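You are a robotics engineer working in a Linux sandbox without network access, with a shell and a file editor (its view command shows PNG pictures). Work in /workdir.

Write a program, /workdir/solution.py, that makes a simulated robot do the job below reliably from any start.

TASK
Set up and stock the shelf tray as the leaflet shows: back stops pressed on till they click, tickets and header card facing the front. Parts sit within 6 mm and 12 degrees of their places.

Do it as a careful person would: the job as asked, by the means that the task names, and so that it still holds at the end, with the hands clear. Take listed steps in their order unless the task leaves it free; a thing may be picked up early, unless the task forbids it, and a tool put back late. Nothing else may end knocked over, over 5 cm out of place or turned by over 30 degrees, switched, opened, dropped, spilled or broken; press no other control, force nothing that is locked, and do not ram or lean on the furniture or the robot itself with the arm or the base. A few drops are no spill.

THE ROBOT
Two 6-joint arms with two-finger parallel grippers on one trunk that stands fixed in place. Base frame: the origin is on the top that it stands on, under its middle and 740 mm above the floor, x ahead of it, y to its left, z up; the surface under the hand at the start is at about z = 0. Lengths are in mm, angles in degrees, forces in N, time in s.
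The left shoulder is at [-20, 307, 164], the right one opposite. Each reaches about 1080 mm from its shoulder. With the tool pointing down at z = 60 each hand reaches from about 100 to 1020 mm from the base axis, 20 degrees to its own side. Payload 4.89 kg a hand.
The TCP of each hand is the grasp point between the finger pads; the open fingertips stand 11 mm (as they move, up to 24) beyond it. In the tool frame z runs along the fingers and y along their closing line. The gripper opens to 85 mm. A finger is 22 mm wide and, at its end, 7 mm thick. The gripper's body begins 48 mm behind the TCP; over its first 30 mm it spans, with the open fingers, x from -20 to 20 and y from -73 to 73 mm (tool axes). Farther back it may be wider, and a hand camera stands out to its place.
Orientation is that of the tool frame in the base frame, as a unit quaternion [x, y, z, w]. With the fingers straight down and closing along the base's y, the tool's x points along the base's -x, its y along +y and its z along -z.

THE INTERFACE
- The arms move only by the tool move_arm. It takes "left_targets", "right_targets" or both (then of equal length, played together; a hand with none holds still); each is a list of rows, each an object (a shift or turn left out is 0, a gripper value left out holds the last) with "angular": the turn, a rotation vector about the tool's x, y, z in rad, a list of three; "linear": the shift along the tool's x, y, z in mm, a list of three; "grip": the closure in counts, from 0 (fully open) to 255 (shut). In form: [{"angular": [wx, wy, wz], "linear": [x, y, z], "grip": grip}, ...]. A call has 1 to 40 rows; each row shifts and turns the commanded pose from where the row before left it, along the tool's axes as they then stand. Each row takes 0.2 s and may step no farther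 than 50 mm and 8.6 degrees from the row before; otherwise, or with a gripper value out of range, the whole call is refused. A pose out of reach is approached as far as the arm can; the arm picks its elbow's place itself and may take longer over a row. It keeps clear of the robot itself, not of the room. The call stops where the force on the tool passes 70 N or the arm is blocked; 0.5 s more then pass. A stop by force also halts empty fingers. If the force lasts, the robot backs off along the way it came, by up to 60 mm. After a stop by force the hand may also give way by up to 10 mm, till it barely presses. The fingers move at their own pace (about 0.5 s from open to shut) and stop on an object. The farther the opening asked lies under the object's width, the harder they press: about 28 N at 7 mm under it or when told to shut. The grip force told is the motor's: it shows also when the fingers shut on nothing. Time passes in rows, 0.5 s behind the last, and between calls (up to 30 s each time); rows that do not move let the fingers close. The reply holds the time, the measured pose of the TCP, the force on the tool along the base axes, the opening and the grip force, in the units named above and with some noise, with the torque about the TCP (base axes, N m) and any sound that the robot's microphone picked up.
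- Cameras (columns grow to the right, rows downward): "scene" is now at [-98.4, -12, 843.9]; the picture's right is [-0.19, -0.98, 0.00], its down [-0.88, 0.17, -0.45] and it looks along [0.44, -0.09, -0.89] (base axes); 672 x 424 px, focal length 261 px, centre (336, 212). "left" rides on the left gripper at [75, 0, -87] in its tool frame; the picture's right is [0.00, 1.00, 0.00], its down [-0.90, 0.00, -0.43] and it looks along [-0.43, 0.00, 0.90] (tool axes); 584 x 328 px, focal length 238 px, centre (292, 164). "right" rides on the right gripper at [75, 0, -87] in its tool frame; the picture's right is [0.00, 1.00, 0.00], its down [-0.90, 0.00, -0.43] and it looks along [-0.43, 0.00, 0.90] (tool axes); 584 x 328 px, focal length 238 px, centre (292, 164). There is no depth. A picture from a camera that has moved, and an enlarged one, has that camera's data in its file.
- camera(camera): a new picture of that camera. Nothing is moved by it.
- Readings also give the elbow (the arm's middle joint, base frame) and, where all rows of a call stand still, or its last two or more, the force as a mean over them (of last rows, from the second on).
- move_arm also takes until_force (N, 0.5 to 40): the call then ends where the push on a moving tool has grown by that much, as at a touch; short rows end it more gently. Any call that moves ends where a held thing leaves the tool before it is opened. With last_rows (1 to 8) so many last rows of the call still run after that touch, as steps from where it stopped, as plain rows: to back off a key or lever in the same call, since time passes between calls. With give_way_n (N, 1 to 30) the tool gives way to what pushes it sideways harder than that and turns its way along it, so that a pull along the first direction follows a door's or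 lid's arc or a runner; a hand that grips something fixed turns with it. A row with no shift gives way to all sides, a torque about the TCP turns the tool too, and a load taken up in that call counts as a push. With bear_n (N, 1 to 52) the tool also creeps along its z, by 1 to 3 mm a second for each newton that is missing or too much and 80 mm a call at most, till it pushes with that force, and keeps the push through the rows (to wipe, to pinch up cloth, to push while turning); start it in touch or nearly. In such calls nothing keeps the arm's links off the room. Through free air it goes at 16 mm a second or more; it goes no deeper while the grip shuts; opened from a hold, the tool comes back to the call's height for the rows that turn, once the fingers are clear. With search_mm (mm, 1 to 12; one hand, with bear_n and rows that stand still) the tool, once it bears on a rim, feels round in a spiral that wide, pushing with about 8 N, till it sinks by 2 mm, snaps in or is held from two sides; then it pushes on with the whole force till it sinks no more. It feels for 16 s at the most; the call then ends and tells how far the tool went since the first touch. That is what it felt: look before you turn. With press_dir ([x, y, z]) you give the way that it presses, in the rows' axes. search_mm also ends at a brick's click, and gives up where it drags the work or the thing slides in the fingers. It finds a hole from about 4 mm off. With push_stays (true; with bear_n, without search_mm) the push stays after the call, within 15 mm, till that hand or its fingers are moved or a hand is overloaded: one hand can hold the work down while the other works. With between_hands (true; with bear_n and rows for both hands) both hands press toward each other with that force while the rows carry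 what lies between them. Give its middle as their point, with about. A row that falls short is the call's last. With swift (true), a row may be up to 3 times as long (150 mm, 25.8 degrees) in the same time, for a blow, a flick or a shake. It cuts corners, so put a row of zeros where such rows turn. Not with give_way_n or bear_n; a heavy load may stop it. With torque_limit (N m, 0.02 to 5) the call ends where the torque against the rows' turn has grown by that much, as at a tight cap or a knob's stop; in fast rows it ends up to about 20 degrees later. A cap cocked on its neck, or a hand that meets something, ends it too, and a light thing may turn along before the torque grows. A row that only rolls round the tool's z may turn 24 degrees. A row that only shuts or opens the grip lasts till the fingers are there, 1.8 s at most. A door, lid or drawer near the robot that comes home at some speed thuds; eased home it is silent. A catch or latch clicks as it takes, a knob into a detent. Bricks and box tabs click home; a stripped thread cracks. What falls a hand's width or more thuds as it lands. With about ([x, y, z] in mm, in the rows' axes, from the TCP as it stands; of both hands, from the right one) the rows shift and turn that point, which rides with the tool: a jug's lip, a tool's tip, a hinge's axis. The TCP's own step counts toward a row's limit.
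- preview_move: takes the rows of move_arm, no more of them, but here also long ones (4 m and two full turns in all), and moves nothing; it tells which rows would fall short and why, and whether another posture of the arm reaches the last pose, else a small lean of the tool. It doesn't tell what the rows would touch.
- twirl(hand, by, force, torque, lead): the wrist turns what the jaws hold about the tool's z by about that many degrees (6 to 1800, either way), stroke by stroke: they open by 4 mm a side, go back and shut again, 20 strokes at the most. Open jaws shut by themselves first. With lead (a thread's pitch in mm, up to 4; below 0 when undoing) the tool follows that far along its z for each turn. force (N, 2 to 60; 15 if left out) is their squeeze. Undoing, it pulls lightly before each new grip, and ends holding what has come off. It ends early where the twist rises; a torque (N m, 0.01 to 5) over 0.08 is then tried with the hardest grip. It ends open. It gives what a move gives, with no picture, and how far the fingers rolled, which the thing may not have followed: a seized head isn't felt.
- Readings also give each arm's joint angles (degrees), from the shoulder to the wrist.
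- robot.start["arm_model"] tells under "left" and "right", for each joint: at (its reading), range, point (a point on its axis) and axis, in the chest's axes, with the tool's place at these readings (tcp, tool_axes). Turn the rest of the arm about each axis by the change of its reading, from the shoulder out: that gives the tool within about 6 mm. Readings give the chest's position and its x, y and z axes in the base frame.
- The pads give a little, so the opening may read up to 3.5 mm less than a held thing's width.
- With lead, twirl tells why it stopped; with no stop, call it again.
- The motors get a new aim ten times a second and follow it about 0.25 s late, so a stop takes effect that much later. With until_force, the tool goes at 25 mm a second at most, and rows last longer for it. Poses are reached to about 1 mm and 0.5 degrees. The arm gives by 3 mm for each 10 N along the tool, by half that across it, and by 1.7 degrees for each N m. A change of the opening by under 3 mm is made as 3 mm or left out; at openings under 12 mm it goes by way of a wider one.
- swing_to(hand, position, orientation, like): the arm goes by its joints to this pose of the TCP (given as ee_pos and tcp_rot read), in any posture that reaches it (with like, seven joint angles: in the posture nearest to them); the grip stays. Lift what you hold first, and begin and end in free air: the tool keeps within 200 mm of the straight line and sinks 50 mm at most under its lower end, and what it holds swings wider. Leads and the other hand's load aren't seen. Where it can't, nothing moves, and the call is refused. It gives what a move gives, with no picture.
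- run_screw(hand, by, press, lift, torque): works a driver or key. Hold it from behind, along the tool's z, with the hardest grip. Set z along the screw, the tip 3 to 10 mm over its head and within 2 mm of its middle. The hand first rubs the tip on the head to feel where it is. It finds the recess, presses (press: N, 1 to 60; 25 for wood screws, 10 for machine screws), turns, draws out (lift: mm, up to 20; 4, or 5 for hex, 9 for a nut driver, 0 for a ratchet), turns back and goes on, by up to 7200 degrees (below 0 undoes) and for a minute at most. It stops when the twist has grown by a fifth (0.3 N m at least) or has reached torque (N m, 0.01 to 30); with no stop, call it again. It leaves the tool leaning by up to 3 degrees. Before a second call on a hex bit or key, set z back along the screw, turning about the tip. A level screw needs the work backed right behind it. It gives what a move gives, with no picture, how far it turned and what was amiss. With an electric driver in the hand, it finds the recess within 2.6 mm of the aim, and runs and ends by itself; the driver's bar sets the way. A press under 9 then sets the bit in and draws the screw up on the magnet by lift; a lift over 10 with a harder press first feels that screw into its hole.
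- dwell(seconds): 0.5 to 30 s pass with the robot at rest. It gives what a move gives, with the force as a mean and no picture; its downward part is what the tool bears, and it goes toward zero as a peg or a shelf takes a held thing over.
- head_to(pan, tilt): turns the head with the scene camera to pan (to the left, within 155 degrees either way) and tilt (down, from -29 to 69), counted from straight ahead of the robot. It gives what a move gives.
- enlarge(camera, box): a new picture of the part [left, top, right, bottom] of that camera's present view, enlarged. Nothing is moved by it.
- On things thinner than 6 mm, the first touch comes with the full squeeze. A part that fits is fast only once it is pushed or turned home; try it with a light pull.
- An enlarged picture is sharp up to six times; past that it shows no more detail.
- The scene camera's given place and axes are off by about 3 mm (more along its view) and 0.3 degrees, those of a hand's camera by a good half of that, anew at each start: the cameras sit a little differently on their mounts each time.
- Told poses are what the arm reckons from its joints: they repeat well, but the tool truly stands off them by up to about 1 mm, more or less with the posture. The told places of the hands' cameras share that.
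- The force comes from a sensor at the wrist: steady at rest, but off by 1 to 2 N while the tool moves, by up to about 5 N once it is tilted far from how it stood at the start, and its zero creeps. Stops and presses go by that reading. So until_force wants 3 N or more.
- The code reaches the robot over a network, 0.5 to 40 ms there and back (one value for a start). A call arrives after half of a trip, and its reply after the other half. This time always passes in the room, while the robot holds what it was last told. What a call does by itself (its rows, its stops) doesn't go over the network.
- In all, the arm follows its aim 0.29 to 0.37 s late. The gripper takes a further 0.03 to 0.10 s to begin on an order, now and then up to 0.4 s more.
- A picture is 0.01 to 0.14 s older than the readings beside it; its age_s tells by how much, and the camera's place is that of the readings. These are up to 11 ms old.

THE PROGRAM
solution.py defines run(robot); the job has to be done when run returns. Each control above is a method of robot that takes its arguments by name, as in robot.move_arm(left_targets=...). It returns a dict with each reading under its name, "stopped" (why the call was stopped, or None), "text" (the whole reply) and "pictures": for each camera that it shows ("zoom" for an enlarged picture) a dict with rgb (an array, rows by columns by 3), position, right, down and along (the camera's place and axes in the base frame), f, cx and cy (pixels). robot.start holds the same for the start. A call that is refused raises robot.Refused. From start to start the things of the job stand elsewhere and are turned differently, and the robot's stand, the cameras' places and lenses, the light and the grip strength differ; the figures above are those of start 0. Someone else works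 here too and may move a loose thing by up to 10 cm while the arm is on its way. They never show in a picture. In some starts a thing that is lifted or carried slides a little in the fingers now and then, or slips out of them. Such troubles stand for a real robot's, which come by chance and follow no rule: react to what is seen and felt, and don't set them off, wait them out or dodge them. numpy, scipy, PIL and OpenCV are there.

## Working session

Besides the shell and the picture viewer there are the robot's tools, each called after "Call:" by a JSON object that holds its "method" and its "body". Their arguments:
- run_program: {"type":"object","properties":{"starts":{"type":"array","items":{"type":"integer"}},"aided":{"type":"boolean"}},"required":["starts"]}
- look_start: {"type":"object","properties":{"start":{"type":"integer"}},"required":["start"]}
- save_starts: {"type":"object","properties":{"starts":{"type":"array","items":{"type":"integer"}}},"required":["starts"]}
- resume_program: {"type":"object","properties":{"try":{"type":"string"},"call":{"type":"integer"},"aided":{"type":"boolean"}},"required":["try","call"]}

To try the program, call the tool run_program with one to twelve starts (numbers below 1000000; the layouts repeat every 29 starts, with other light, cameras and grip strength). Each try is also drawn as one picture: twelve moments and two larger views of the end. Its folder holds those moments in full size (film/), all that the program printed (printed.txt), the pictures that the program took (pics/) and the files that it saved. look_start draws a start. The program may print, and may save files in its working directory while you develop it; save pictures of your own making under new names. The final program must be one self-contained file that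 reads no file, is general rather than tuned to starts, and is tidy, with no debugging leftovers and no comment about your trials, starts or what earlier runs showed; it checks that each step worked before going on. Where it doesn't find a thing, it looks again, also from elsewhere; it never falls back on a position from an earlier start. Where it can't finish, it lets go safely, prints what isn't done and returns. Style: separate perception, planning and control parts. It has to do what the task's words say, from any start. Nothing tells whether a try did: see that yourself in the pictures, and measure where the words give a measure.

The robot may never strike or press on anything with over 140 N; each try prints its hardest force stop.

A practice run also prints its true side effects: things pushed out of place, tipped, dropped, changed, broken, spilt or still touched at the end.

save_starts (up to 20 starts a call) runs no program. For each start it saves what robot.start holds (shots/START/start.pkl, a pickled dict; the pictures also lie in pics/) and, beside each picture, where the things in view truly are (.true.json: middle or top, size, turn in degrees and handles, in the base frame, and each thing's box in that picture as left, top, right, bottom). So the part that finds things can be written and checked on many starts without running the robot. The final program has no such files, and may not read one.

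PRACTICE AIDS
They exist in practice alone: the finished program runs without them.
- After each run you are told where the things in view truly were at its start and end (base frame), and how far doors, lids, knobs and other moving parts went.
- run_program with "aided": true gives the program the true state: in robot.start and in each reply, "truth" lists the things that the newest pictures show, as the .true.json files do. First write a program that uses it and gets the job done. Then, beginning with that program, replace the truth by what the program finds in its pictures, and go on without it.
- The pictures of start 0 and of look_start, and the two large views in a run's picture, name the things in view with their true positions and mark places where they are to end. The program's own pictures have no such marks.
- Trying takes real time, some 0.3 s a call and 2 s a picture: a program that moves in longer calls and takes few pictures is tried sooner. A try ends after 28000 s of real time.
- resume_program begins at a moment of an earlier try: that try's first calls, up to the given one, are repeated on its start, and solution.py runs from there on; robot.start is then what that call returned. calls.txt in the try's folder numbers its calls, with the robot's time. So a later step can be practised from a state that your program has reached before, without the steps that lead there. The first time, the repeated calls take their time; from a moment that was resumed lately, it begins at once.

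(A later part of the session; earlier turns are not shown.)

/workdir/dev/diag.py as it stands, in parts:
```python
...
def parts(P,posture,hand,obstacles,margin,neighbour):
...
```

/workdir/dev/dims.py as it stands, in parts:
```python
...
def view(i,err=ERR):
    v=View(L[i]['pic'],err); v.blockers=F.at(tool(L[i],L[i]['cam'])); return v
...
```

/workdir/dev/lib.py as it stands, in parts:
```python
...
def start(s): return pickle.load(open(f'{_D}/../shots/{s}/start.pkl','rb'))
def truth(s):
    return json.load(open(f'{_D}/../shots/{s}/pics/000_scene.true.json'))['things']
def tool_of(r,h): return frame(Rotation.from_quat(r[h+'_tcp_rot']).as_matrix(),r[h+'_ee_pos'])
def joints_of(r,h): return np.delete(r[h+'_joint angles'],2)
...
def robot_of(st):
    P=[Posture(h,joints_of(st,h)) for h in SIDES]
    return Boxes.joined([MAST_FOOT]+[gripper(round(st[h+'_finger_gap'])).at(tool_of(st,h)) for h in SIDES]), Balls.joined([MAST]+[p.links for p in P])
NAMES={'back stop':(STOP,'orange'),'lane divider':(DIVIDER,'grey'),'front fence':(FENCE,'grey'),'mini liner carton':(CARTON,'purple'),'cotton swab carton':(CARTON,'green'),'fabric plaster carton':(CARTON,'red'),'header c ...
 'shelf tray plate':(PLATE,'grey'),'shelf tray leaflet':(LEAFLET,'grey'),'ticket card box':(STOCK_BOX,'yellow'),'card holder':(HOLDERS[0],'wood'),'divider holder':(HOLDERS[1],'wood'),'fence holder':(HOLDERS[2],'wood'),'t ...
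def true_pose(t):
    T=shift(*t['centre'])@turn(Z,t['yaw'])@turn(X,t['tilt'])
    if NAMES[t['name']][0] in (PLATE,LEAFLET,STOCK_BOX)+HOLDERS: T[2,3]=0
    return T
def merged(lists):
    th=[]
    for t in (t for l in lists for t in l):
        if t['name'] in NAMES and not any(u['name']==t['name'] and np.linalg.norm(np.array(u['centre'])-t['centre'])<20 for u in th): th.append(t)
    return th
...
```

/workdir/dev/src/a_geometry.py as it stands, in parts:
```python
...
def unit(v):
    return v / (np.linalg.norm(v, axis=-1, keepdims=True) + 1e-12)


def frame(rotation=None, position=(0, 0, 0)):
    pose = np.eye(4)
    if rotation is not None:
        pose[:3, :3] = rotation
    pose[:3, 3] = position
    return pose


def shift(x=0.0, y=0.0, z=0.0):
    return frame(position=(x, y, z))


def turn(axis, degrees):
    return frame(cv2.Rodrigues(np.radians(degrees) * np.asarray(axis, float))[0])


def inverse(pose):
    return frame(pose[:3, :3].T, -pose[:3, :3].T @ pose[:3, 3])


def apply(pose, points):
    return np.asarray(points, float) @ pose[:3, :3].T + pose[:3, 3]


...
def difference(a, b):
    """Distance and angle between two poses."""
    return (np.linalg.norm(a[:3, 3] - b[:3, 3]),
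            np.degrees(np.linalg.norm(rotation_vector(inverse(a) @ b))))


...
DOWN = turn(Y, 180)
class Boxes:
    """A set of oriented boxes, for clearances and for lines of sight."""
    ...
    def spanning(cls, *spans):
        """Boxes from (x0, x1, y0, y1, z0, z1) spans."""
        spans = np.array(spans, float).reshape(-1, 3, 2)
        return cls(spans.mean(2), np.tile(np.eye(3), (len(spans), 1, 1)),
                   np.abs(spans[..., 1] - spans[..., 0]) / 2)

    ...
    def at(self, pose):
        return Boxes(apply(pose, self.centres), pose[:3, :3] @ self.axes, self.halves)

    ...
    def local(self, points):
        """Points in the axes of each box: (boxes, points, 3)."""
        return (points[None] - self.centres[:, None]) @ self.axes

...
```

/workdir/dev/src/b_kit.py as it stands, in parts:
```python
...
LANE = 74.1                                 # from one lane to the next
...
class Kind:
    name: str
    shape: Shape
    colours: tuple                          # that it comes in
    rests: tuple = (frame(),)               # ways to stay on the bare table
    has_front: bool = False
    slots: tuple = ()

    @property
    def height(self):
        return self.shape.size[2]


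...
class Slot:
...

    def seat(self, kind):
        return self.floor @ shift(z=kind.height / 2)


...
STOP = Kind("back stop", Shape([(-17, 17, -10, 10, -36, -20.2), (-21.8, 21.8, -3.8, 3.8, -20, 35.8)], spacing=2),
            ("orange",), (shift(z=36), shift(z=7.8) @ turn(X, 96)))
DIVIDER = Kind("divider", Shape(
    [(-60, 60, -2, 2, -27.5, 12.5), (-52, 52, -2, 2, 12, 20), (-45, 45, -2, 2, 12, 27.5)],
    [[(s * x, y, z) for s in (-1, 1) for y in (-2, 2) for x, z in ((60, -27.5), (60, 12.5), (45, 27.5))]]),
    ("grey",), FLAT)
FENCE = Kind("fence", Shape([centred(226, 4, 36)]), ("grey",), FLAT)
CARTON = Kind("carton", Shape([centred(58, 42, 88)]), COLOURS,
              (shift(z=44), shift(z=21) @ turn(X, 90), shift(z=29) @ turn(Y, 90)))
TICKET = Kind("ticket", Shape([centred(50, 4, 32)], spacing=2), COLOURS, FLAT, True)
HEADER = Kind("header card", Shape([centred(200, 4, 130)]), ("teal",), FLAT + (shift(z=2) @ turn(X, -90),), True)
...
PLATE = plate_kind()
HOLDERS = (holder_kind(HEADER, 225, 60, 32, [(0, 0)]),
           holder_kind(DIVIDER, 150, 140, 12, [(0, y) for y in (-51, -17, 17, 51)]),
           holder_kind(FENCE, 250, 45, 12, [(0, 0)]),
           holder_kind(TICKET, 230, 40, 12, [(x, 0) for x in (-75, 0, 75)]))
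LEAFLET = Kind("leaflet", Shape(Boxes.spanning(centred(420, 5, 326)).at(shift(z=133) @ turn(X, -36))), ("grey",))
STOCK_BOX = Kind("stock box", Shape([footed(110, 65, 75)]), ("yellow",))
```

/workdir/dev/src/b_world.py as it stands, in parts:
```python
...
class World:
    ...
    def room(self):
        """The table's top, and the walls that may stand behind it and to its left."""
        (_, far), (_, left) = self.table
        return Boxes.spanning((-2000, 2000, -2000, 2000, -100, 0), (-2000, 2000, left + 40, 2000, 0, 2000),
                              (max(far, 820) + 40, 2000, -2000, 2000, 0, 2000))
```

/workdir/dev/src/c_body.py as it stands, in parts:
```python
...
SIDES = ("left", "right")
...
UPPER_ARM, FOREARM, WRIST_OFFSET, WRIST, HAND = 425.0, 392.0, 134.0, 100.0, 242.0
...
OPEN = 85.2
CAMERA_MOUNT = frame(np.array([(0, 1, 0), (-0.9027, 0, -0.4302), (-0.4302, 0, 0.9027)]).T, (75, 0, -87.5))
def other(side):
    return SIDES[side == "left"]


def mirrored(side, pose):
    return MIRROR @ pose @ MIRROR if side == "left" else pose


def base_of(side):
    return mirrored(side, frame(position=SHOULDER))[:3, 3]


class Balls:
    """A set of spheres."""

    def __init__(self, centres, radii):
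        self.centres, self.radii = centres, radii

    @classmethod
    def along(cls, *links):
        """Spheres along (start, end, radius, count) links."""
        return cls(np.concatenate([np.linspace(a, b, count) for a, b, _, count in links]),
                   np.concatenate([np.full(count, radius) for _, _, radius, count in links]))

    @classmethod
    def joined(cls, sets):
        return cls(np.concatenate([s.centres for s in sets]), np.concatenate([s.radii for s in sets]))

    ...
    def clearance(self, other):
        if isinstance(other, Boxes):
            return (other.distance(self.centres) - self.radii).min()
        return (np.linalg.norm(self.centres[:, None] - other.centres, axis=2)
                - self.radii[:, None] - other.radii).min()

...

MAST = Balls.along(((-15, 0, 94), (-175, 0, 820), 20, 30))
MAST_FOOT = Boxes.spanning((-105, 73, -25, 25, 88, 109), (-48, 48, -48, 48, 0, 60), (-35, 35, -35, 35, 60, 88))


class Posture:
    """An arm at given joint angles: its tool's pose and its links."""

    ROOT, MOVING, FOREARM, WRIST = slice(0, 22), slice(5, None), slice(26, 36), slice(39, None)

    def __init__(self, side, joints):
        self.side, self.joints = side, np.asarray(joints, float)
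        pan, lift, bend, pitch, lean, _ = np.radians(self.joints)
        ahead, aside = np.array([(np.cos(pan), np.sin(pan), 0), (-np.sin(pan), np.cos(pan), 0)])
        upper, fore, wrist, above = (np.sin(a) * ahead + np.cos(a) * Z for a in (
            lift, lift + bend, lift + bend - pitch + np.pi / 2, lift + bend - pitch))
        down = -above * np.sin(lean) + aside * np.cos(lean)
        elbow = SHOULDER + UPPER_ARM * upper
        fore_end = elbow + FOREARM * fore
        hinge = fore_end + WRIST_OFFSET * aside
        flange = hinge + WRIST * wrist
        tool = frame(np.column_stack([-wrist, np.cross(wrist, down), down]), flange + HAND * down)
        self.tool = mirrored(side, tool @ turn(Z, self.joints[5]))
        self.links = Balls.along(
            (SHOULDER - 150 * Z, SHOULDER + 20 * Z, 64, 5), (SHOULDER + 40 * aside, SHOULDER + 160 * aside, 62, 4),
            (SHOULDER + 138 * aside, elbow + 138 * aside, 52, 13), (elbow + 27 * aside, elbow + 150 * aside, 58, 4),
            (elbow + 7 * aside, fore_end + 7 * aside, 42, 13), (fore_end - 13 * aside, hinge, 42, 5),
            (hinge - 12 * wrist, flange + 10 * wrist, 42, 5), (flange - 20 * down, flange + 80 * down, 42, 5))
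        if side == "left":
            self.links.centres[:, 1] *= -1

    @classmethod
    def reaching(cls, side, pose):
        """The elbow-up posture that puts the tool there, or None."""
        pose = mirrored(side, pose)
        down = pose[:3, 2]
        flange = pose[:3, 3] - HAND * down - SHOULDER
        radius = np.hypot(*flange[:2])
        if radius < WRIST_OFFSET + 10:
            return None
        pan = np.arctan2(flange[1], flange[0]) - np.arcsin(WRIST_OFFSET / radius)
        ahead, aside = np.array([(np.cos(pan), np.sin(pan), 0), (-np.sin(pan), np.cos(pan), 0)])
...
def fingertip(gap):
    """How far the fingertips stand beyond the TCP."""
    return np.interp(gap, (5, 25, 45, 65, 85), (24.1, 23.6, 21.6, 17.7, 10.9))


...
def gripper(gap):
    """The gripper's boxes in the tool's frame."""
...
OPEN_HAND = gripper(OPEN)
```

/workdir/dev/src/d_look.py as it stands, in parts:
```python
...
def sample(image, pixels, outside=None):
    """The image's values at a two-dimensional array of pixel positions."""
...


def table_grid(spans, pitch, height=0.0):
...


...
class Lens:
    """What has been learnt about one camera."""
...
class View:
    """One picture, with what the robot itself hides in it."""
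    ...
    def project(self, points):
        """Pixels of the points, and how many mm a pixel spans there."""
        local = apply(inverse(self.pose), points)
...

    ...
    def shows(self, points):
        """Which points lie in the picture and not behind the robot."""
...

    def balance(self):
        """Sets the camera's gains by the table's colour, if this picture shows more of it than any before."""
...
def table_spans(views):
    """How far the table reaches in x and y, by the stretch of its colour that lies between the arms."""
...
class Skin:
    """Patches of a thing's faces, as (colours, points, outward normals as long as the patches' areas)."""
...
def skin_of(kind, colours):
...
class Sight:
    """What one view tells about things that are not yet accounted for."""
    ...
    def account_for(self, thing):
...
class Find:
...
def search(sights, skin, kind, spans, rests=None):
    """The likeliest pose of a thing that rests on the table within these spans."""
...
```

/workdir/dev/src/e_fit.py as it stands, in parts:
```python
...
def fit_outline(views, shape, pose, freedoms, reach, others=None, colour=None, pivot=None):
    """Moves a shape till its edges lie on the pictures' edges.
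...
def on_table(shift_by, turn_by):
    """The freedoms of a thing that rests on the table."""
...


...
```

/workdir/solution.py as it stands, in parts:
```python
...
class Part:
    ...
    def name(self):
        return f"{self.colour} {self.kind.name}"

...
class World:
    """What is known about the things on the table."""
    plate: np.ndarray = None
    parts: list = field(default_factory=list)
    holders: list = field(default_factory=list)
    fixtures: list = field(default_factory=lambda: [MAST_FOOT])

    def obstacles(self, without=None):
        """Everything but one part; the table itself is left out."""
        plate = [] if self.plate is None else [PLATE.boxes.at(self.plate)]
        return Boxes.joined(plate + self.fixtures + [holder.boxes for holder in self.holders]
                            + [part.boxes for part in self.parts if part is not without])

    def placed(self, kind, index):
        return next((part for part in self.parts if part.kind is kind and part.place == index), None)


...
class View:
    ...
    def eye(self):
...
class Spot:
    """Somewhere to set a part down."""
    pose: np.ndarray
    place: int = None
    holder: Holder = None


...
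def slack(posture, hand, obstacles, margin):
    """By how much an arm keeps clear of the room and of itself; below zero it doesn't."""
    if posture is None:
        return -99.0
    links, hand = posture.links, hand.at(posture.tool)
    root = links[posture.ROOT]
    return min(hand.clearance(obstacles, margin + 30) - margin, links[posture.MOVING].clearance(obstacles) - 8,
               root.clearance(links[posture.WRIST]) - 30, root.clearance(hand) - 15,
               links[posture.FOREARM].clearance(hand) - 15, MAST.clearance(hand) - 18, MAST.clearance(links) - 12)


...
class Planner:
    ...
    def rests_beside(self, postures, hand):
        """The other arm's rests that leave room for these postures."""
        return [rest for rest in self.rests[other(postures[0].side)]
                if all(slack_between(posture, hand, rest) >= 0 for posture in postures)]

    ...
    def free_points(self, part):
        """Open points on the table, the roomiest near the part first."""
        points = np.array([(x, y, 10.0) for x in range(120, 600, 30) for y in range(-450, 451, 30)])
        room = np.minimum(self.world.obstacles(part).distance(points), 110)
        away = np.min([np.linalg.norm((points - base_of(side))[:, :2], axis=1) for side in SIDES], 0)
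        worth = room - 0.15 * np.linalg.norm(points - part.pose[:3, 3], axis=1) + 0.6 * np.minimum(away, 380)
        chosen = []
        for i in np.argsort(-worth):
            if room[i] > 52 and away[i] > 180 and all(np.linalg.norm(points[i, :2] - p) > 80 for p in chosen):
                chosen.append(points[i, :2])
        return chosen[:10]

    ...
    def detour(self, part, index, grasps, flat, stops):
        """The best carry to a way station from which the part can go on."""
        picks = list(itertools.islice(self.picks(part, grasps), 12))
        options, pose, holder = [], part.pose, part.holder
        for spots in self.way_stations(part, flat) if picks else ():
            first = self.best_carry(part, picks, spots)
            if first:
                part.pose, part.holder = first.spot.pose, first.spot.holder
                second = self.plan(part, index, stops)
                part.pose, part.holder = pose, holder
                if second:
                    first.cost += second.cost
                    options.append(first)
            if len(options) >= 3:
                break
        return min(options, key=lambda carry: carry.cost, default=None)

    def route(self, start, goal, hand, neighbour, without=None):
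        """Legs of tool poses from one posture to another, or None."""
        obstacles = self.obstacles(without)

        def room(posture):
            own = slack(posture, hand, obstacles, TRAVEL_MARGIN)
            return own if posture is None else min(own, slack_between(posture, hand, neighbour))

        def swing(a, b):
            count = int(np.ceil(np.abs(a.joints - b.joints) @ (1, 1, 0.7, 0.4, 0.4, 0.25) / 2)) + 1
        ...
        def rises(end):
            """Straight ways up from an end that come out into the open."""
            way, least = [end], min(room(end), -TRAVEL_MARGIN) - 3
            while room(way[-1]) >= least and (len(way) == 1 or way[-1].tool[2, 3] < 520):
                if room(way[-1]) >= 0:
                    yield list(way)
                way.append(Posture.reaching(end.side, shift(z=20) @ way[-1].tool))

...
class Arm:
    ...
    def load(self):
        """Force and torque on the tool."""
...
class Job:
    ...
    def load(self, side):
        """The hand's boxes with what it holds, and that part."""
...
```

```bash
cd /workdir/dev; python3 - <<'EOF'
s=open('src/c_body.py').read()
a=s.index('MAST = Balls.along'); b=s.index('    @classmethod\n    def reaching')
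new='''MAST = Balls.along(((-15, 0, 94), (-175, 0, 820), 20, 30))
HEAD = Balls(np.array([(-135.0, 0, 850)]), np.array([75.0]))
MAST_FOOT = Boxes.spanning((-105, 73, -25, 25, 88, 109), (-48, 48, -48, 48, 0, 60), (-35, 35, -35, 35, 60, 88))


def link_spheres():
    """An arm's spheres, as steps from the shoulder: up, aside, and along upper arm, forearm, wrist and hand."""
    up, aside, upper, fore, wrist, down = np.eye(6)
    root, elbow = 138 * aside, UPPER_ARM * upper
    fore_end = elbow + FOREARM * fore
    hinge = fore_end + WRIST_OFFSET * aside
    flange = hinge + WRIST * wrist
    return Balls.along(
        (-150 * up, 20 * up, 64, 5), (root - 28 * upper, root, 64, 2), (40 * aside, 160 * aside, 62, 4),
        (root, elbow + root, 52, 13), (elbow + 27 * aside, elbow + 150 * aside, 58, 4),
        (elbow + 7 * aside - 25 * fore, elbow + 7 * aside + 90 * fore, 60, 4),
        (elbow + 7 * aside + 130 * fore, fore_end + 7 * aside, 42, 9), (fore_end - 13 * aside, hinge, 42, 5),
        (hinge - 12 * wrist, flange + 10 * wrist, 42, 5), (flange - 20 * down, flange + 80 * down, 42, 5))


class Posture:
    """An arm at given joint angles: its tool's pose and its links."""

    SPHERES = link_spheres()
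    ROOT, MOVING, SHOULDER, FOREARM, WRIST = slice(0, 24), slice(5, None), slice(5, 7), slice(28, 38), slice(41, None)

    def __init__(self, side, joints):
        self.side, self.joints = side, np.asarray(joints, float)
        pan, lift, bend, pitch, lean, _ = np.radians(self.joints)
        ahead, aside = np.array([(np.cos(pan), np.sin(pan), 0), (-np.sin(pan), np.cos(pan), 0)])
        upper, fore, wrist, above = (np.sin(a) * ahead + np.cos(a) * Z for a in (
            lift, lift + bend, lift + bend - pitch + np.pi / 2, lift + bend - pitch))
        down = -above * np.sin(lean) + aside * np.cos(lean)
        steps = np.array([Z, aside, upper, fore, wrist, down])
        tcp = SHOULDER + np.array([0, WRIST_OFFSET, UPPER_ARM, FOREARM, WRIST, HAND]) @ steps
        tool = frame(np.column_stack([-wrist, np.cross(wrist, down), down]), tcp)
        self.tool = mirrored(side, tool @ turn(Z, self.joints[5]))
        self.links = Balls((SHOULDER + self.SPHERES.centres @ steps) * (1, -1 if side == "left" else 1, 1),
                           self.SPHERES.radii)

'''
open('src/c_body.py','w').write(s[:a]+new+s[b:])
s=open('src/b_world.py').read()
s=s.replace("left + 40, 2000, 0, 2000)","left + 35, 2000, 0, 2000)")
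open('src/b_world.py','w').write(s)
EOF
python3 - <<'EOF'
import sys; sys.path.insert(0,'/workdir/dev')
from lib import *
st=start(0)
for h in SIDES:
    p=Posture(h,joints_of(st,h)); print(difference(p.tool,tool_of(st,h)), len(p.links.radii))
t=time.time()
for i in range(1000): Posture.reaching('left',p.tool)
print(time.time()-t)
print([ (t['name'],t['size']) for t in truth(5) if 'holder' in t['name'] or 'box' in t['name']])
for s in range(29):
    th=merged([json.load(open(f'/workdir/shots/{s}/pics/000_{c}.true.json'))['things'] for c in ('scene','left','right')])
    print(s,len(th),[t['name'] for t in th if 'holder' in t['name'] or 'box' in t['name']] if s<3 else '',end='; ')
EOF
```

```text
(np.float64(0.5743132889064944), np.float64(1.1515488896435099e-14)) 56
(np.float64(0.5185371895190357), np.float64(0.10000000000000474)) 56
0.05881690979003906
[]
0 16 []; 1 16 []; 2 16 ['card holder', 'fence holder']; 3 16 ; 4 16 ; 5 16 ; 6 16 ; 7 16 ; 8 16 ; 9 16 ; 10 16 ; 11 16 ; 12 16 ; 13 16 ; 14 16 ; 15 16 ; 16 16 ; 17 16 ; 18 16 ; 19 16 ; 20 16 ; 21 16 ; 22 16 ; 23 16 ; 24 16 ; 25 16 ; 26 16 ; 27 16 ; 28 16 ; 
```

```bash
cd /workdir/dev; cat > src/b_world.py <<'EOF'


@dataclass(eq=False)
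class Thing:
    kind: Kind
    colour: str
    pose: np.ndarray = field(default_factory=frame)
    carrier: "Thing" = None                 # the plate or holder that it sits in
    slot: Slot = None
    found: bool = False                     # whether its pose is known
    doubtful: bool = False                  # whether it may be turned over, for all that its print has told

    @property
    def name(self):
        return f"{self.colour} {self.kind.name}" if len(self.kind.colours) > 1 else self.kind.name

    @property
    def boxes(self):
        return self.kind.shape.boxes.at(self.pose)

    @property
    def position(self):
        return self.pose[:3, 3]


def whole_kit():
    """All that belongs on the table, what is easiest to find first."""
    kit = [Thing(kind, colour) for kind in (LEAFLET, STOCK_BOX, STOCK_BOX, PLATE, HOLDERS[0], CARTON, *HOLDERS[1:],
                                            STOP, STOP, STOP) for colour in kind.colours]
    return kit + [Thing(slot.kind, None, slot.seat, holder, slot, doubtful=slot.kind.has_front)
                  for holder in kit if holder.kind in HOLDERS for slot in holder.kind.slots]


class World:
    """What is known about the things on the table."""

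    def __init__(self, table):
        self.table = table                  # its spans in x and y
        self.kit = whole_kit()
        self.plate = next(thing for thing in self.kit if thing.kind is PLATE)

    @property
    def things(self):
        return [thing for thing in self.kit if thing.found]

    @property
    def missing(self):
        return [thing for thing in self.kit if not thing.found and thing.carrier is None]

    def riders(self, carrier):
        return [thing for thing in self.kit if thing.carrier is carrier]

    def sitting_in(self, slot):
        return next((thing for thing in self.kit if thing.slot is slot), None)

    def move(self, thing, pose):
        for rider in self.riders(thing):
            rider.pose, rider.found = pose @ inverse(thing.pose) @ rider.pose, True
        thing.pose, thing.found = pose, True

    def lose(self, thing):
        for lost in [thing] + self.riders(thing):
            lost.found = False

    def obstacles(self, *without):
        return Boxes.joined([MAST_FOOT] + [thing.boxes for thing in self.things if thing not in without])

    def room(self):
        """The table's top, and the walls that may stand behind it and to its left."""
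        (_, far), (_, left) = self.table
        return Boxes.spanning((-2000, 2000, -2000, 2000, -100, 0), (-2000, 2000, left + 35, 2000, 0, 2000),
                              (max(far, 820) + 35, 2000, -2000, 2000, 0, 2000))
EOF
python3 - <<'EOF'
s=open('src/b_kit.py').read()
s=s.replace('''    def seat(self, kind):
        return self.floor @ shift(z=kind.height / 2)
''','''    @property
    def seat(self):
        return self.floor @ shift(z=self.kind.height / 2)
''')
open('src/b_kit.py','w').write(s)
EOF
cat > src/e_stock.py <<'EOF'


def paints_of(thing):
    return (thing.colour,) if thing.colour else thing.kind.colours


def loaded_skin(world, thing):
    """The skin of a thing together with what sits in it."""
    return Skin.joined([skin_of(one.kind, paints_of(one)).at(inverse(thing.pose) @ one.pose)
                        for one in world.riders(thing) + [thing]])


def refine(views, world, thing, reach):
    """Fits a thing that rests on the table or in a slot to the edges in the views."""
    degrees = min(12, np.degrees(2 * reach / thing.kind.shape.size[:2].max()))
    return fit_outline(views, thing.kind.shape, thing.pose, on_table(reach, degrees), 1.6 * reach,
                       world.obstacles(thing), None if thing.kind is PLATE else (thing.colour,))


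def best_views(views, thing, count):
    """The views that show the most of a thing, and the most sharply."""
    points = apply(thing.pose, thing.kind.shape.outline.points[::9])
    return sorted(views, key=lambda view: -view.lens.trust * (
        view.shows(points) / np.maximum(view.project(points)[1], 1)).sum())[:count]


def orient_plate(views, world, pose):
    """The plate's outline is the same either way round, but only one way do its dark slots fit."""
    def brightness(view, fit):
        rims = apply(fit.pose, [apply(slot.floor, (x, y, slot.rim)) for slot in PLATE.slots if slot.kind is FENCE
                                for x in range(-100, 101, 5) for y in (-4, 4)])
        return sample(view.tones, view.project(rims)[0][None]).mean()

    plates = [Thing(PLATE, "grey", pose @ turn(Z, degrees)) for degrees in (0, 180)]
    views = best_views(views, plates[0], 3)
    ways = [[refine([view], world, plate, 6) for view in views] for plate in plates]
    fits = max(ways, key=lambda fits: sum(fit.support - brightness(view, fit) for view, fit in zip(views, fits)))
    return max(fits, key=lambda fit: fit.support).pose


def tell_colours(sights, parts):
    """Gives like parts their colours, each as often as the others."""
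    def agreement(colours):
        return sum(Find.at(sights, skin_of(part.kind, (colour,)), part.pose).share
                   for part, colour in zip(parts, itertools.cycle(colours)))

    for part, colour in zip(parts, itertools.cycle(max(itertools.permutations(parts[0].kind.colours), key=agreement))):
        part.colour = colour


def take_stock(views, world):
    """Finds in the views what is missing of the things that stand on the table."""
    sights = [Sight(view, world) for view in views]
    for thing in world.missing:
        find = search(sights, loaded_skin(world, thing), thing.kind, world.table)
        if not find.sure:
            continue
        riders, seen_before = world.riders(thing), thing.position.any()
        if seen_before and thing.kind.slots:
            find.pose = min(find.pose, find.pose @ turn(Z, 180), key=lambda pose: difference(pose, thing.pose)[1])
        elif thing.kind is PLATE:
            find.pose = orient_plate(views, world, find.pose)
        world.move(thing, find.pose)
        if riders and not seen_before:
            tell_colours(sights, riders)
        for sight, new in itertools.product(sights, [thing] + riders):
            sight.account_for(new)


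def presence(views, world, thing):
    """How the colours in the views agree with a thing's standing where it is thought to."""
    sights = [Sight(view, world, [thing] + world.riders(thing)) for view in views]
    return Find.at(sights, loaded_skin(world, thing), thing.pose)
EOF
cat > src/f_grasp.py <<'EOF'


# =====================================================================================
# PLANNING. A part goes to its place in one carry, or by way of a spot where it is taken anew.
# =====================================================================================

TRAVEL_MARGIN = 18.0        # between the hand with its load and the room, on the way
TRAVEL_HEIGHT = 100.0       # of their lowest point, on the way
GRASP_MARGIN = 1.0          # between the fingers and the neighbours of what they take
PAD = np.array([(x, 0.0, -z) for x in np.arange(-10.5, 11) for z in np.arange(0.5, 30)])    # from the fingertips


@dataclass(eq=False)
class Grasp:
    tool: np.ndarray        # in the part's frame
    width: float
    opening: float          # of the fingers on their way to the part
    cost: float
    final: bool = False     # fit for putting the part into the tray
    low: bool = False       # the fingertips go down to what the part lies on

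    @property
    def squeeze(self):
        """The opening to ask for: thin parts are held by their faces with all force, others gently."""
        return 0.0 if self.width < 10 else self.width - 3.5

    @property
    def release(self):
        return max(self.width + 6, 14)


def way_out(tool):
    """The steepest way up that runs along the pads."""
    return unit(Z - tool[2, 1] * tool[:3, 1])


def along(way, distance):
    return shift(*(way * distance))


def both_signs(values):
    return sorted({sign * value for value in values for sign in (-1, 1)})


def pinches(spot, closing, approach, width, cost, **flags):
    """The grasps whose fingertips end at the spot, coming along the approach."""
    for axis, (play, more) in itertools.product((closing, -closing), ((13, 0), (7, 3))):
        tool = frame(np.column_stack([np.cross(axis, approach), axis, approach]), spot)
        yield Grasp(tool @ shift(z=-fingertip(width)), width, min(max(width + play, 13), OPEN), cost + more, **flags)


# Closing axis, depth of the fingertips, offsets across, leans, cost, fit for the tray.
GRASP_STYLES = {
    STOP: [(Y, 28, (0,), (0, 15), 0, True), (Y, 28, (0,), (30, 45), 2, False), (X, 28, (0,), (0, 20, 40), 3, False)],
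    DIVIDER: [(Y, 24, (14, 24, 34), (0, 15, 30), 0, True)],
    FENCE: [(Y, 18, (0,), (0, 15, 30), 0, True), (Y, 18, (LANE,), (0, 15), 5, True)],
    CARTON: [(Y, 13.5, (0,), (0,), 0, True), (Y, 24, (0, 14), (0, 20, 40), 1, False),
             (X, 24, (0, 8), (0, 20, 40), 2, False)],
    TICKET: [(X, 16, (0,), (0, 10, 20, 30), 0, True)],
    HEADER: [(Y, 28, (0,), (0, 15, 30), 0, True)],
}


@functools.lru_cache(maxsize=None)
def top_grasps(kind):
    """Grasps on a part's top end."""
    grasps = []
    for closing, depth, offsets, leans, cost, final in GRASP_STYLES[kind]:
        width = 8.0 if kind is STOP and closing is Y else kind.shape.size @ closing
        for offset, lean in itertools.product(both_signs(offsets), both_signs(leans)):
            approach = apply(turn(closing, lean), -Z)
            height = kind.height / 2 - depth + 8 + 5.5 * abs(np.sin(np.radians(lean)))
            spot = offset * np.cross(closing, Z) + height * Z + 8 * approach
            grasps += pinches(spot, closing, approach, width,
                              cost + abs(lean) / 8 + (abs(offset) - offsets[0]) / 5, final=final)
    return grasps


def pinch_on(boxes, tips, closing):
    """Pads with their tips at this pose: the area that they would hold, its width, and where its middle lies."""
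    points = np.abs(boxes.local(apply(tips, PAD))) * (1 - closing)
    met = (points <= boxes.halves[:, None]).all(2)
    if not met.any():
        return 0, 0, 0
    ends = boxes[met.any(1)].corners() @ closing
    outermost = (ends.min(1) < ends.min() + 1, ends.max(1) > ends.max() - 1)
    return min(met[met.any(1)][rows].any(0).sum() for rows in outermost), np.ptp(ends), (ends.min() + ends.max()) / 2


def low_grasps(part):
    """Grasps on a part that lies anyhow: the pads' leading edge goes down beside it."""
    shape, up = part.kind.shape, part.pose[2, :3]
    for closing in (axis for axis in (X, Y, Z) if abs(up @ axis) < 0.87 and shape.size @ axis < 75):
        down = -unit(up - (up @ closing) * closing)
        level = np.cross(closing, down)
        for share, lean in itertools.product(both_signs((0, 0.25, 0.5)), both_signs((0, 25, 45, 60))):
            ray = share * (shape.corners @ level).max() * level + np.arange(-130, 130, 0.25)[:, None] * down
            ray = ray[shape.boxes.distance(ray) < 0.01]
            approach = apply(turn(closing, lean), down)
            axes = np.column_stack([np.cross(closing, approach), closing, approach])
            if not len(ray) or approach @ up > -0.42:
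                continue
            room = (apply(part.pose, ray[0])[2] - GRASP_MARGIN - 0.1) / -(down @ up)
            for depth in sorted({min(depth, room) for depth in (20, 9, 4.5, 2.9)}):
                spot = ray[0] + depth * down - 11 * np.sign(np.round(axes[:, 0] @ down, 3)) * axes[:, 0]
                area, width, middle = pinch_on(shape.boxes, frame(axes, spot), closing)
                if area >= 7:
                    cost = 3 + abs(lean) / 25 + 3 * abs(share) + 12 / np.sqrt(area)
                    yield from pinches(spot + middle * closing, closing, approach, width, cost, low=depth < 5 or room < 20)


def grasps_on(part):
    """The grasps that come from above, cheapest first."""
    grasps = [grasp for grasp in top_grasps(part.kind) if (part.pose @ grasp.tool)[2, 2] < -0.45]
    if part.pose[2, 2] < 0.98:
        grasps += low_grasps(part)
    return sorted(grasps, key=lambda grasp: grasp.cost)


def loaded(part, grasp):
    """The hand's boxes with the part in it."""
    return Boxes.joined([gripper(grasp.width), part.kind.shape.boxes.at(inverse(grasp.tool))])
EOF
cat > src/f_plan.py <<'EOF'


def slack(posture, hand, obstacles, margin):
    """By how much an arm keeps clear of the room and of itself; below zero it doesn't."""
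    if posture is None:
        return -99.0
    links, hand = posture.links, hand.at(posture.tool)
    root = links[posture.ROOT]
    return min(hand.clearance(obstacles, margin + 30) - margin, links[posture.BEYOND].clearance(obstacles) - 8,
               root.clearance(links[posture.WRIST]) - 30, root.clearance(hand) - 15,
               links[posture.FOREARM].clearance(hand) - 15, TRUNK.clearance(hand) - 18, TRUNK.clearance(links) - 12)


def slack_between(posture, hand, neighbour, far_hand=OPEN_HAND):
    """The same for the other arm."""
    hand, far_hand = hand.at(posture.tool), far_hand.at(neighbour.tool)
    return min(neighbour.links.clearance(posture.links), neighbour.links.clearance(hand),
               posture.links.clearance(far_hand), hand.clearance(far_hand, 60)) - 25


def upright(side, pan, roll=0):
    """The posture in which an arm waits."""
    return Posture(side, (pan, 0, 30, 30, 90, roll))


def swing(a, b):
    """The postures from one to another, with all joints moving together."""
    count = int(np.ceil(np.abs(a.joints - b.joints) @ (1, 1, 0.7, 0.4, 0.4, 0.25) / 2)) + 1
    return [Posture(a.side, joints) for joints in np.linspace(a.joints, b.joints, count + 1)]


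@dataclass
class Spot:
    """Somewhere to set a part down."""
    pose: np.ndarray
    carrier: Thing = None
    slot: Slot = None


@dataclass
class Reach:
    """A hand on a part, with a clear way to it, and the other arm's rests that leave that way clear."""
    side: str
    grasp: Grasp
    tool: np.ndarray
    rests: list
    cost: float


@dataclass
class Carry:
    part: Thing
    spot: Spot
    pick: Reach
    put: Reach
    cost: float
    meeting: np.ndarray = None      # the part's pose as it goes from one hand to the other


class Planner:
    """Chooses hands, grasps and ways, for the world and the arms as they now stand."""

    def __init__(self, world, postures, barred=()):
        self.world, self.barred = world, barred
        self.random = np.random.default_rng(0)
        self.pans = {side: self.pan_span(postures[side]) for side in SIDES}
        self.rests = {side: self.rest_postures(side) for side in SIDES}

    def obstacles(self, *without):
        return Boxes.joined([self.world.room(), self.world.obstacles(*without)])

    def pan_span(self, posture):
        """How far an arm can pan before its shoulder meets something."""
        obstacles, now = self.world.obstacles(), posture.joints[0]

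        def room(pan):
            return upright(posture.side, pan).links[Posture.SHOULDER].clearance(obstacles)

        least = min(3.0, room(now) - 0.01)
        return [list(itertools.takewhile(lambda pan: room(pan) >= least, np.arange(now, 170 * way, way)))[-1]
                for way in (-1, 1)]

    def rest_postures(self, side):
        low, high = self.pans[side]
        pans = sorted(set(np.clip((-135, -90, -45, 0, 40), low, high).round()))
        postures, obstacles = [upright(side, pan) for pan in pans], self.obstacles()
        return [posture for posture in postures if slack(posture, OPEN_HAND, obstacles, 30) > 5]

    def rests_beside(self, postures, hand):
        """The other arm's rests that leave room for these postures."""
        return [rest for rest in self.rests[other(postures[0].side)]
                if all(slack_between(posture, hand, rest) >= 0 for posture in postures)]

    def reaching(self, side, tool):
        """The posture for a pose that the arm can get to, or None."""
        posture, (low, high) = Posture.reaching(side, tool), self.pans[side]
        barred = any(side == failed and max(difference(tool, pose)) < 25 for failed, pose in self.barred)
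        return posture if posture and low - 1 <= posture.joints[0] <= high + 1 and not barred else None

    def outlook(self, side, point, height, degrees):
        """A pose, with the tool at this height and turned about so far, from which the hand's camera sees a point."""
        obstacles, sight = self.obstacles(), CAMERA_MOUNT[:3, 2]
        aimed = CAMERA_MOUNT[:3, 3] + sight * (height - CAMERA_MOUNT[2, 3]) / sight[2]
        steps = itertools.product(both_signs((0, 1, 2, 3)), both_signs((0, 1, 2, 3)), both_signs((0, 1, 2)), (0, 1, 2))
        for x, y, turns, up in sorted(steps, key=np.linalg.norm):
            tool = (shift(point[0] + x * height / 6, point[1] + y * height / 6, up * 40)
                    @ turn(Z, degrees + 20 * turns) @ DOWN @ shift(*-aimed))
            posture = self.reaching(side, tool)
            if slack(posture, OPEN_HAND, obstacles, TRAVEL_MARGIN + 5) >= 0 and self.rests_beside([posture], OPEN_HAND):
                return posture
        return None

    def reach(self, side, part, pose, grasp, gap):
        """How a hand with this opening comes down to the part at this pose, or None."""
        tool, obstacles = pose @ grasp.tool, self.obstacles(part)
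        postures = [self.reaching(side, along(way_out(tool), up) @ tool) for up in (0, 100, 20, 45, 70)]
        if None in postures:
            return None
        least = slack(postures[0], gripper(grasp.width), obstacles, GRASP_MARGIN)
        obstacles = Boxes.joined([obstacles, part.kind.shape.boxes.at(pose)])
        for posture in postures:
            least = least if least < 0 else min(least, slack(posture, gripper(gap), obstacles, GRASP_MARGIN))
        rests = least >= 0 and self.rests_beside(postures[:2], gripper(gap))
        if not rests:
            return None
        distance = np.linalg.norm(tool[:2, 3] - base_of(side)[:2])
        return Reach(side, grasp, tool, rests, 4 / (1 + least) + max(0, distance - 750) / 80
                     + (postures[0].joints[5] / 170) ** 4 + 2 * (1 - len(rests) / len(self.rests[other(side)])))

    def picks(self, part, grasps):
        """The reaches for these grasps on the part where it is."""
        reaches = (self.reach(side, part, part.pose, grasp, grasp.opening) for grasp in grasps for side in SIDES)
        return filter(None, reaches)

    def puts(self, part, side, grasp, spots):
        for spot in spots:
            tool = spot.pose @ grasp.tool
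            if tool[2, 2] < -0.42 and abs(tool[2, 1]) < 0.1:
                put = self.reach(side, part, spot.pose, grasp, grasp.release)
                if put:
                    # A ticket is set in with the camera over the tray's front, where no carton hides the plate.
                    put.cost += 2 * (spot.carrier is self.world.plate and part.kind is TICKET and grasp.tool[1, 0] > 0)
                    yield spot, put

    def direct(self, part, picks, spots):
        """The cheapest carry in one hand."""
        best = None
        for pick in picks:
            if best and pick.grasp.cost > best.cost - 1:
                break
            for spot, put in self.puts(part, pick.side, pick.grasp, spots):
                cost = pick.grasp.cost + pick.cost + put.cost + difference(part.pose, spot.pose)[1] / 180
                if not best or cost < best.cost:
                    best = Carry(part, spot, pick, put, cost)
        return best

    def handed_over(self, part, picks, spots):
        """The cheapest carry in which one hand takes the part from the other."""
        ends = [end for grasp in top_grasps(part.kind) if grasp.final and grasp.opening > grasp.width + 10
                for side in SIDES for end in self.puts(part, side, grasp, spots)]
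        carries = [Carry(part, spot, pick, put, 10 + pick.grasp.cost + pick.cost + put.grasp.cost + put.cost)
                   for pick in picks for spot, put in ends if put.side != pick.side]
        for carry in sorted(carries, key=lambda carry: carry.cost):
            carry.meeting = self.meeting(carry)
            if carry.meeting is not None:
                return carry
        return None

    def meeting(self, carry):
        """A pose in mid-air at which both hands can hold the part, or None."""
        giver, taker = reaches = carry.pick, carry.put
        hands = [gripper(reach.grasp.opening) for reach in reaches]
        backs = ((0, 0), (0, 25), (0, 50), (25, 0), (50, 0))
        if any(hands[0].at(giver.grasp.tool @ shift(z=-a)).clearance(hands[1].at(taker.grasp.tool @ shift(z=-b))) < 6
               for a, b in backs):
            return None
        left, right = (reach.grasp.tool for reach in sorted(reaches, key=lambda reach: reach.side))
        apart = unit(right[:3, 2] - left[:3, 2])
        ahead = unit(np.cross(left[:3, 2] + right[:3, 2] + 0.01 * left[:3, 0], apart))
        level, obstacles = inverse(frame(np.column_stack([ahead, apart, np.cross(ahead, apart)]))), self.obstacles(carry.part)
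        for pitch, yaw, y, x in itertools.product((0, 30, 60), (0, 25, -25), (0, 150, -150), (380, 280, 480)):
            pose = shift(x, y, 300) @ turn(Z, yaw) @ turn(Y, -pitch) @ level
            postures = [[self.reaching(reach.side, pose @ reach.grasp.tool @ shift(z=-back)) for back in (0, 60, 120)]
                        for reach in reaches]
            if (all(slack(posture, loaded(carry.part, reach.grasp), obstacles, 30) >= 0
                    for reach, way in zip(reaches, postures) for posture in way)
                    and postures[0][0].links.clearance(postures[1][0].links) > 40
                    and self.rests_beside(postures[0], hands[0]) and self.rests_beside(postures[1], hands[1])):
                return pose
        return None

    def free_points(self, part):
        """Open points on the table, the roomiest near the part first."""
        (near, _), (right, left) = self.world.table
        points = table_grid(((near + 150, 600), (right + 150, left - 150)), 30, 10).reshape(-1, 3)
        room = np.minimum(self.world.obstacles(part).distance(points), 110 + part.kind.shape.size.max() / 4)
        away = np.min([np.linalg.norm((points - base_of(side))[:, :2], axis=1) for side in SIDES], 0)
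        worth = room - 0.15 * np.linalg.norm(points - part.position, axis=1) + 0.6 * np.minimum(away, 380)
        chosen = []
        for i in np.argsort(-worth):
            if (room[i] > 16 + part.kind.shape.size.max() / 2 and away[i] > 250
                    and all(np.linalg.norm(points[i, :2] - point) > 80 for point in chosen)):
                chosen.append(points[i, :2])
        return chosen[:8]

    def way_stations(self, part, standing):
        """Groups of like spots where the part can stand, or lie, till it is taken anew."""
        if standing and part.kind not in (STOP, CARTON):
            holder = next(thing for thing in self.world.kit if thing.kind in HOLDERS and thing.kind.slots[0].kind is part.kind)
            return [[Spot(holder.pose @ slot.seat @ turn(Z, flip), holder, slot)] for slot in holder.kind.slots
                    if holder.found and self.world.sitting_in(slot) in (None, part) for flip in (0, 180)]
        rests = part.kind.rests[:1] if standing else [max(lying_ways(part.kind), key=lambda rest: rest[2, :3] @ part.pose[2, :3])]
        return [[Spot(shift(*point) @ turn(Z, degrees + flip) @ rest) for flip in ((0, 180) if standing else (0,))]
                for point in self.free_points(part) for degrees in range(0, 180 if standing else 360, 60) for rest in rests]

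    def plan(self, part, slot, stops=2):
        """The next carry towards a slot of the plate, by at most so many way stations."""
        plate, grasps = self.world.plate, grasps_on(part)
        spots = [Spot(plate.pose @ slot.seat @ turn(Z, flip), plate, slot) for flip in (0, 180)[:2 - part.kind.has_front]]
        carry = not part.doubtful and self.direct(part, self.picks(part, (g for g in grasps if g.final)), spots)
        if carry or not stops:
            return carry or None
        picks = list(itertools.islice(self.picks(part, grasps), 60))
        return (self.detour(part, slot, self.direct, picks, True, 0)
                or not part.doubtful and self.handed_over(part, picks, spots)
                or self.detour(part, slot, self.handed_over, picks, True, 0)
                or stops > 1 and self.detour(part, slot, self.direct, picks, False, 1) or None)

    def detour(self, part, slot, means, picks, standing, stops):
        """The best carry to a way station from which the part can go on."""
        options, before = [], dict(vars(part))
        for spots in self.way_stations(part, standing) if picks else ():
            first = means(part, picks, spots)
            if first:
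                vars(part).update(vars(first.spot), doubtful=False)
                second = self.plan(part, slot, stops)
                vars(part).update(before)
                if second:
                    first.cost += second.cost
                    options.append(first)
            if len(options) >= 3:
                break
        return min(options, key=lambda carry: carry.cost, default=None)

    def route(self, start, goal, hand, neighbour, far_hand, *without):
        """Legs of tool poses from one posture to another, or None."""
        obstacles, corners = self.obstacles(*without), hand.corners().reshape(-1, 3)
        low, high = self.pans[start.side]

        def room(posture):
            own = slack(posture, hand, obstacles, TRAVEL_MARGIN)
            return own if posture is None else min(own, slack_between(posture, hand, neighbour, far_hand))

        def in_the_open(posture):
            return (posture is not None and low - 2 <= posture.joints[0] <= high + 2
                    and apply(posture.tool, corners)[:, 2].min() >= TRAVEL_HEIGHT and room(posture) >= 0)

        def clear(postures):
            return all(in_the_open(postures[i]) for i in self.random.permutation(len(postures)))

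        def rises(end):
            """Straight ways up from an end that come out into the open."""
            way, least = [end], min(room(end), -TRAVEL_MARGIN) - 3
            while room(way[-1]) >= least and (len(way) == 1 or way[-1].tool[2, 3] < 520):
                if in_the_open(way[-1]):
                    yield list(way)
                way.append(Posture.reaching(end.side, shift(z=20) @ way[-1].tool))

        def legs(*ways):
            return [[posture.tool for posture in way] for way in ways if len(way) > 1]

        ups, downs = list(rises(start)), list(rises(goal))
        if not ups or not downs:
            return None
        pairs = [[min(ways, key=lambda way: abs(way[-1].tool[2, 3] - height)) for ways in (ups, downs)]
                 for height in range(90, 541, 25)]
        for up, down in pairs:
            across = swing(up[-1], down[-1])
            if clear(across):
                return legs(up, across, down[::-1])
        for _ in range(400):
            up, down = pairs[self.random.integers(len(pairs))]
            joints = up[-1].joints + (down[-1].joints - up[-1].joints) * self.random.uniform(-0.1, 1.1, 6)
            joints[:3] += self.random.normal(0, 18, 3)
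            joints[3:5] = joints[1] + joints[2], 90
            via = Posture.reaching(start.side, Posture(start.side, joints).tool)
            if in_the_open(via) and clear(swing(up[-1], via)) and clear(swing(via, down[-1])):
                return legs(up, swing(up[-1], via), swing(via, down[-1]), down[::-1])
        return None
EOF
python3 - <<'EOF'
s=open('src/c_body.py').read()
s=s.replace('''HEAD = Balls(np.array([(-135.0, 0, 850)]), np.array([75.0]))
''','''TRUNK = Balls.joined([MAST, Balls(np.array([(-135.0, 0, 850)]), np.array([75.0]))])
''')
s=s.replace("ROOT, MOVING, SHOULDER, FOREARM, WRIST = slice(0, 24), slice(5, None), slice(5, 7), slice(28, 38), slice(41, None)","ROOT, SHOULDER, BEYOND, FOREARM, WRIST = slice(0, 24), slice(5, 7), slice(7, None), slice(28, 38), slice(41, None)")
open('src/c_body.py','w').write(s)
s=open('src/f_grasp.py').read()
s+='''

def lying_ways(kind):
    """The poses in which a part stays on the bare table, with each of its like faces down."""
    return [rest @ flip for rest in kind.rests for flip in (frame(), turn(Z, 180))]
'''
open('src/f_grasp.py','w').write(s)
EOF
cat > feas.py <<'EOF'
from lib import *
def table_of(s):
    st=start(s);v=View(st['pictures']['scene'],Lens(),*robot_of(st));v.balance();return table_spans([v])
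def world_of(s):
    th=merged([json.load(open(f'/workdir/shots/{s}/pics/000_{c}.true.json'))['things'] for c in ('scene','left','right')])
    t=table_of(s); left=round((t[1,1]-700)/50)*50+700 if t[1,1]<880 else 900
    if left<t[1,0]+1380: left=min(900,round((t[1,0]+1400)/50)*50)
    w=World(np.array([(-50,850),(left-1400,left)],float))
    for t in th:
        k,c=NAMES[t['name']];T=true_pose(t)
        if k in (PLATE,LEAFLET,STOP,CARTON): w.move(next(x for x in w.missing if x.kind is k and x.colour==c),T)
    for H in HOLDERS:
        k=H.slots[0].kind;ts=[t for t in th if NAMES[t['name']][0] is k];h=next(x for x in w.kit if x.kind is H)
        if not ts: continue
        c=np.mean([t['centre'] for t in ts],0) if len(ts)==len(H.slots) else next((t['centre'] for t in ts if 'green' in t['name']),ts[0]['centre'])
        w.move(h,shift(*c[:2])@turn(Z,ts[0]['yaw']));left=list(k.colours)
        for r in w.riders(h):
            t=min(ts,key=lambda t:np.linalg.norm(r.position-t['centre']));r.doubtful=False
            r.colour=NAMES[t['name']][1] if np.linalg.norm(r.position-t['centre'])<10 else None
        for r in w.riders(h):
            r.colour=r.colour or next((c for c in k.colours if all(x.colour!=c for x in w.riders(h))),k.colours[0])
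    return w
if __name__=='__main__':
  for s in eval(sys.argv[1]):
    w=world_of(s);st=start(s);now={h:upright(h,Posture(h,joints_of(st,h)).joints[0]) for h in SIDES};out=[];t0=time.time()
    P=Planner(w,now);head=f"{s} wall{w.table[1,1]:.0f} {[np.round(P.pans[h]).astype(int).tolist() for h in SIDES]}"
    for slot in PLATE.slots:
        txt=''
        for n in range(3):
            P=Planner(w,now)
            c=[p for p in w.things if p.kind is slot.kind and p.carrier is not w.plate and p.colour==slot.colour]
            if not c: txt='-';break
            cy=min(filter(None,(P.plan(p,slot,0) for p in c)),key=lambda c:c.cost,default=None) or next(filter(None,(P.plan(p,slot) for p in c)),None)
            if cy is None: p=c[0];txt+=f'FAIL({p.name}@{p.position[:2].round()})';p.pose,p.carrier,p.slot=w.plate.pose@slot.seat,w.plate,slot;break
            p=cy.part;a,b=(Posture.reaching(r.side,shift(z=40)@r.tool) for r in (cy.pick,cy.put))
            r=cy.meeting is not None or next((r for r in (P.route(a,b,loaded(p,cy.pick.grasp),q,OPEN_HAND,p) for q in cy.put.rests if q in cy.pick.rests) if r),None)
            txt+=f"{cy.pick.side[0]}{'H' if cy.meeting is not None else ''}{cy.cost:.0f}"+('!' if r is None else '+' if r is not True and len(r)>3 else '')
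            now[b.side]=b
            vars(p).update(vars(cy.spot))
            if p.carrier is w.plate: break
        out.append(txt)
    print(head,' '.join(out),f'{time.time()-t0:.0f}s',flush=True)
EOF
(timeout 560 python3 feas.py "range(0,29,2)" > /tmp/f0.txt 2>&1 & timeout 560 python3 feas.py "range(1,29,2)" > /tmp/f1.txt 2>&1; wait); cat /tmp/f0.txt /tmp/f1.txt
```

```text
0 wall500 [[-170, 169], [-170, 169]] r2 r3 lH16 r3 r3 r3 r2 l3 r6l3 FAIL(green carton@[ 386. -596.]) FAIL(red carton@[ 391. -483.]) FAIL(purple ticket@[ 243. -597.]) FAIL(green ticket@[ 275. -451.]) FAIL(red ticket@[ 259. -524.]) l8 15s
2 wall650 [[-169, 170], [-170, 169]] l2 l2 r3 l3 l3 l3 r2 l1 - r3 r2 FAIL(purple ticket@[ 265. -211.]) l4 l4 r2 7s
4 wall800 [[-170, 169], [1, 169]] l4 lH16 - l3 l3 l3 l1 r1 l9r2 r2 r2 l4 l2 r2 r2 11s
6 wall750 [[-170, 169], [-23, 170]] l2 l2 l14l2 r4 r3 r4 r4 r2 r7l2 r3 l4 l5 r4 r3 r2 13s
8 wall900 [[-169, 170], [-170, 170]] l2 l2 r21l2 l7 l3 l3 l2 l2 l2 r2 l2 l3 r3 r3 l2 14s
10 wall700 [[-170, 169], [-170, -2]] l24l12l2 l20l14l2 l18l12l2 l3 l2 l10! FAIL(divider@[141. 278.]) l2 l8l2 l3 r2 r3 r3 l5 r2 399s
12 wall500 [[-169, 170], [-142, 170]] r2 r2 r2 r3 r3 r3 r2 r2 r2 r3 r8r2 r4 r5 r5 r3 10s
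14 wall800 [[-169, 170], [-169, 170]] - - - l3 l3 l3 l1 r1 l2 l3 r8 l3 l2 r2 l1 9s
16 wall700 [[-49, 170], [-170, 169]] l2 r3 r16l2 l3 l3 l3 l2 r2 r2 r3 l2 r4 r2 l3 r2 10s
18 wall700 [[-169, 170], [-169, 169]] l2 l2 l12l2 l3 l3 l3 l2 l1 l2 r2 l2 l2 r2 l4 r2 14s
20 wall800 [[-169, 170], [-170, 169]] lH16 - - l3 l3 l3 l2 l2 r3 r2 r2 r3 r3 r3 l2 16s
22 wall700 [[-170, 169], [-169, 170]] l2 lH16 lH16 l3 l2 l4 r3 r1 r2 r3 r3 l2 r2 r2 r2 15s
24 wall750 [[-169, 170], [-169, 170]] l2 l2 - r3 l3 l3 r2 r2 l2 r2 r2 l4 l3 l4 r2 14s
1 wall700 [[-170, 169], [-102, 170]] lH18 lH16 lH16 l3 r3 l3 l2 l2 r7r2 l2 r2 l4 r4 l4 r2 14s
3 wall600 [[-170, 169], [-16, 169]] l2 l2 rH17 r3 r3 r3 r2 l2 l14!r2 l16r2 l4 FAIL(purple ticket@[ 266. -508.]) l5 l6 r2 13s
5 wall800 [[-170, 169], [-170, 170]] l2 lH16 - l3 r4 r4 r4 l2 r2 r3 r2 l4 l3 l4 r2 11s
7 wall600 [[-170, 169], [-169, 169]] l2 l2 r3 r3 r3 r3 r2 r2 r2 - r2 FAIL(purple ticket@[ 187. -496.]) l8 r15l8 r2 12s
9 wall600 [[-17, 170], [-170, 169]] r2 r3 lH16 l3 l3 l3 r2 l1 r2 r2 l2 - - - r2 6s
11 wall750 [[-170, 169], [-40, 170]] l2 r3 lH16 l3 l2 l3 l2 r2 r2 l2 r10r2 l3 l3 l3 r2 11s
13 wall900 [[-169, 170], [-169, 169]] l3 l12l2 lH16 l3 r4 l5 l3 r1 l3 r3 l2 r4 l2 r2 l2 12s
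15 wall600 [[-169, 169], [-169, -17]] l2 l4 l14l2 l3 l3 l3 l2 l2 l3 r2 r3 r3 r3 l5 r2 9s
17 wall700 [[-169, 170], [-169, 170]] l2 r3 lH18 l3 l3 l3 l2 r2 - r2 r3 l5 r4 r4 r2 7s
19 wall900 [[-170, 169], [-169, 169]] l2 l5 lH16 l3 l2 l4 l3 l2 l2 r2 l3 r4 r4 r3 l3 9s
21 wall900 [[-127, 170], [-44, 170]] l2 l2 l12l2 l3 l3 l3 l2 l2 l2 l3 l2 r4 l2 r2 l2 6s
23 wall750 [[-169, 170], [-169, 169]] lH16 lH16 - l3 l2 l3 l2 l2 r3 r2 r2 r3 l3 l4 r2 13s
25 wall600 [[-169, 170], [-170, 170]] l2 r3 lH16 l3 r3 r3 r2 l2 r3 r2 r2 - - - r2 8s
27 wall700 [[-57, 170], [-170, 169]] l2 l2 l12l2 l3 l2 l3 l2 r2 r2 r2 r2 FAIL(purple ticket@[ 224. -153.]) r3 FAIL(red ticket@[ 200. -301.]) r2 18s
```

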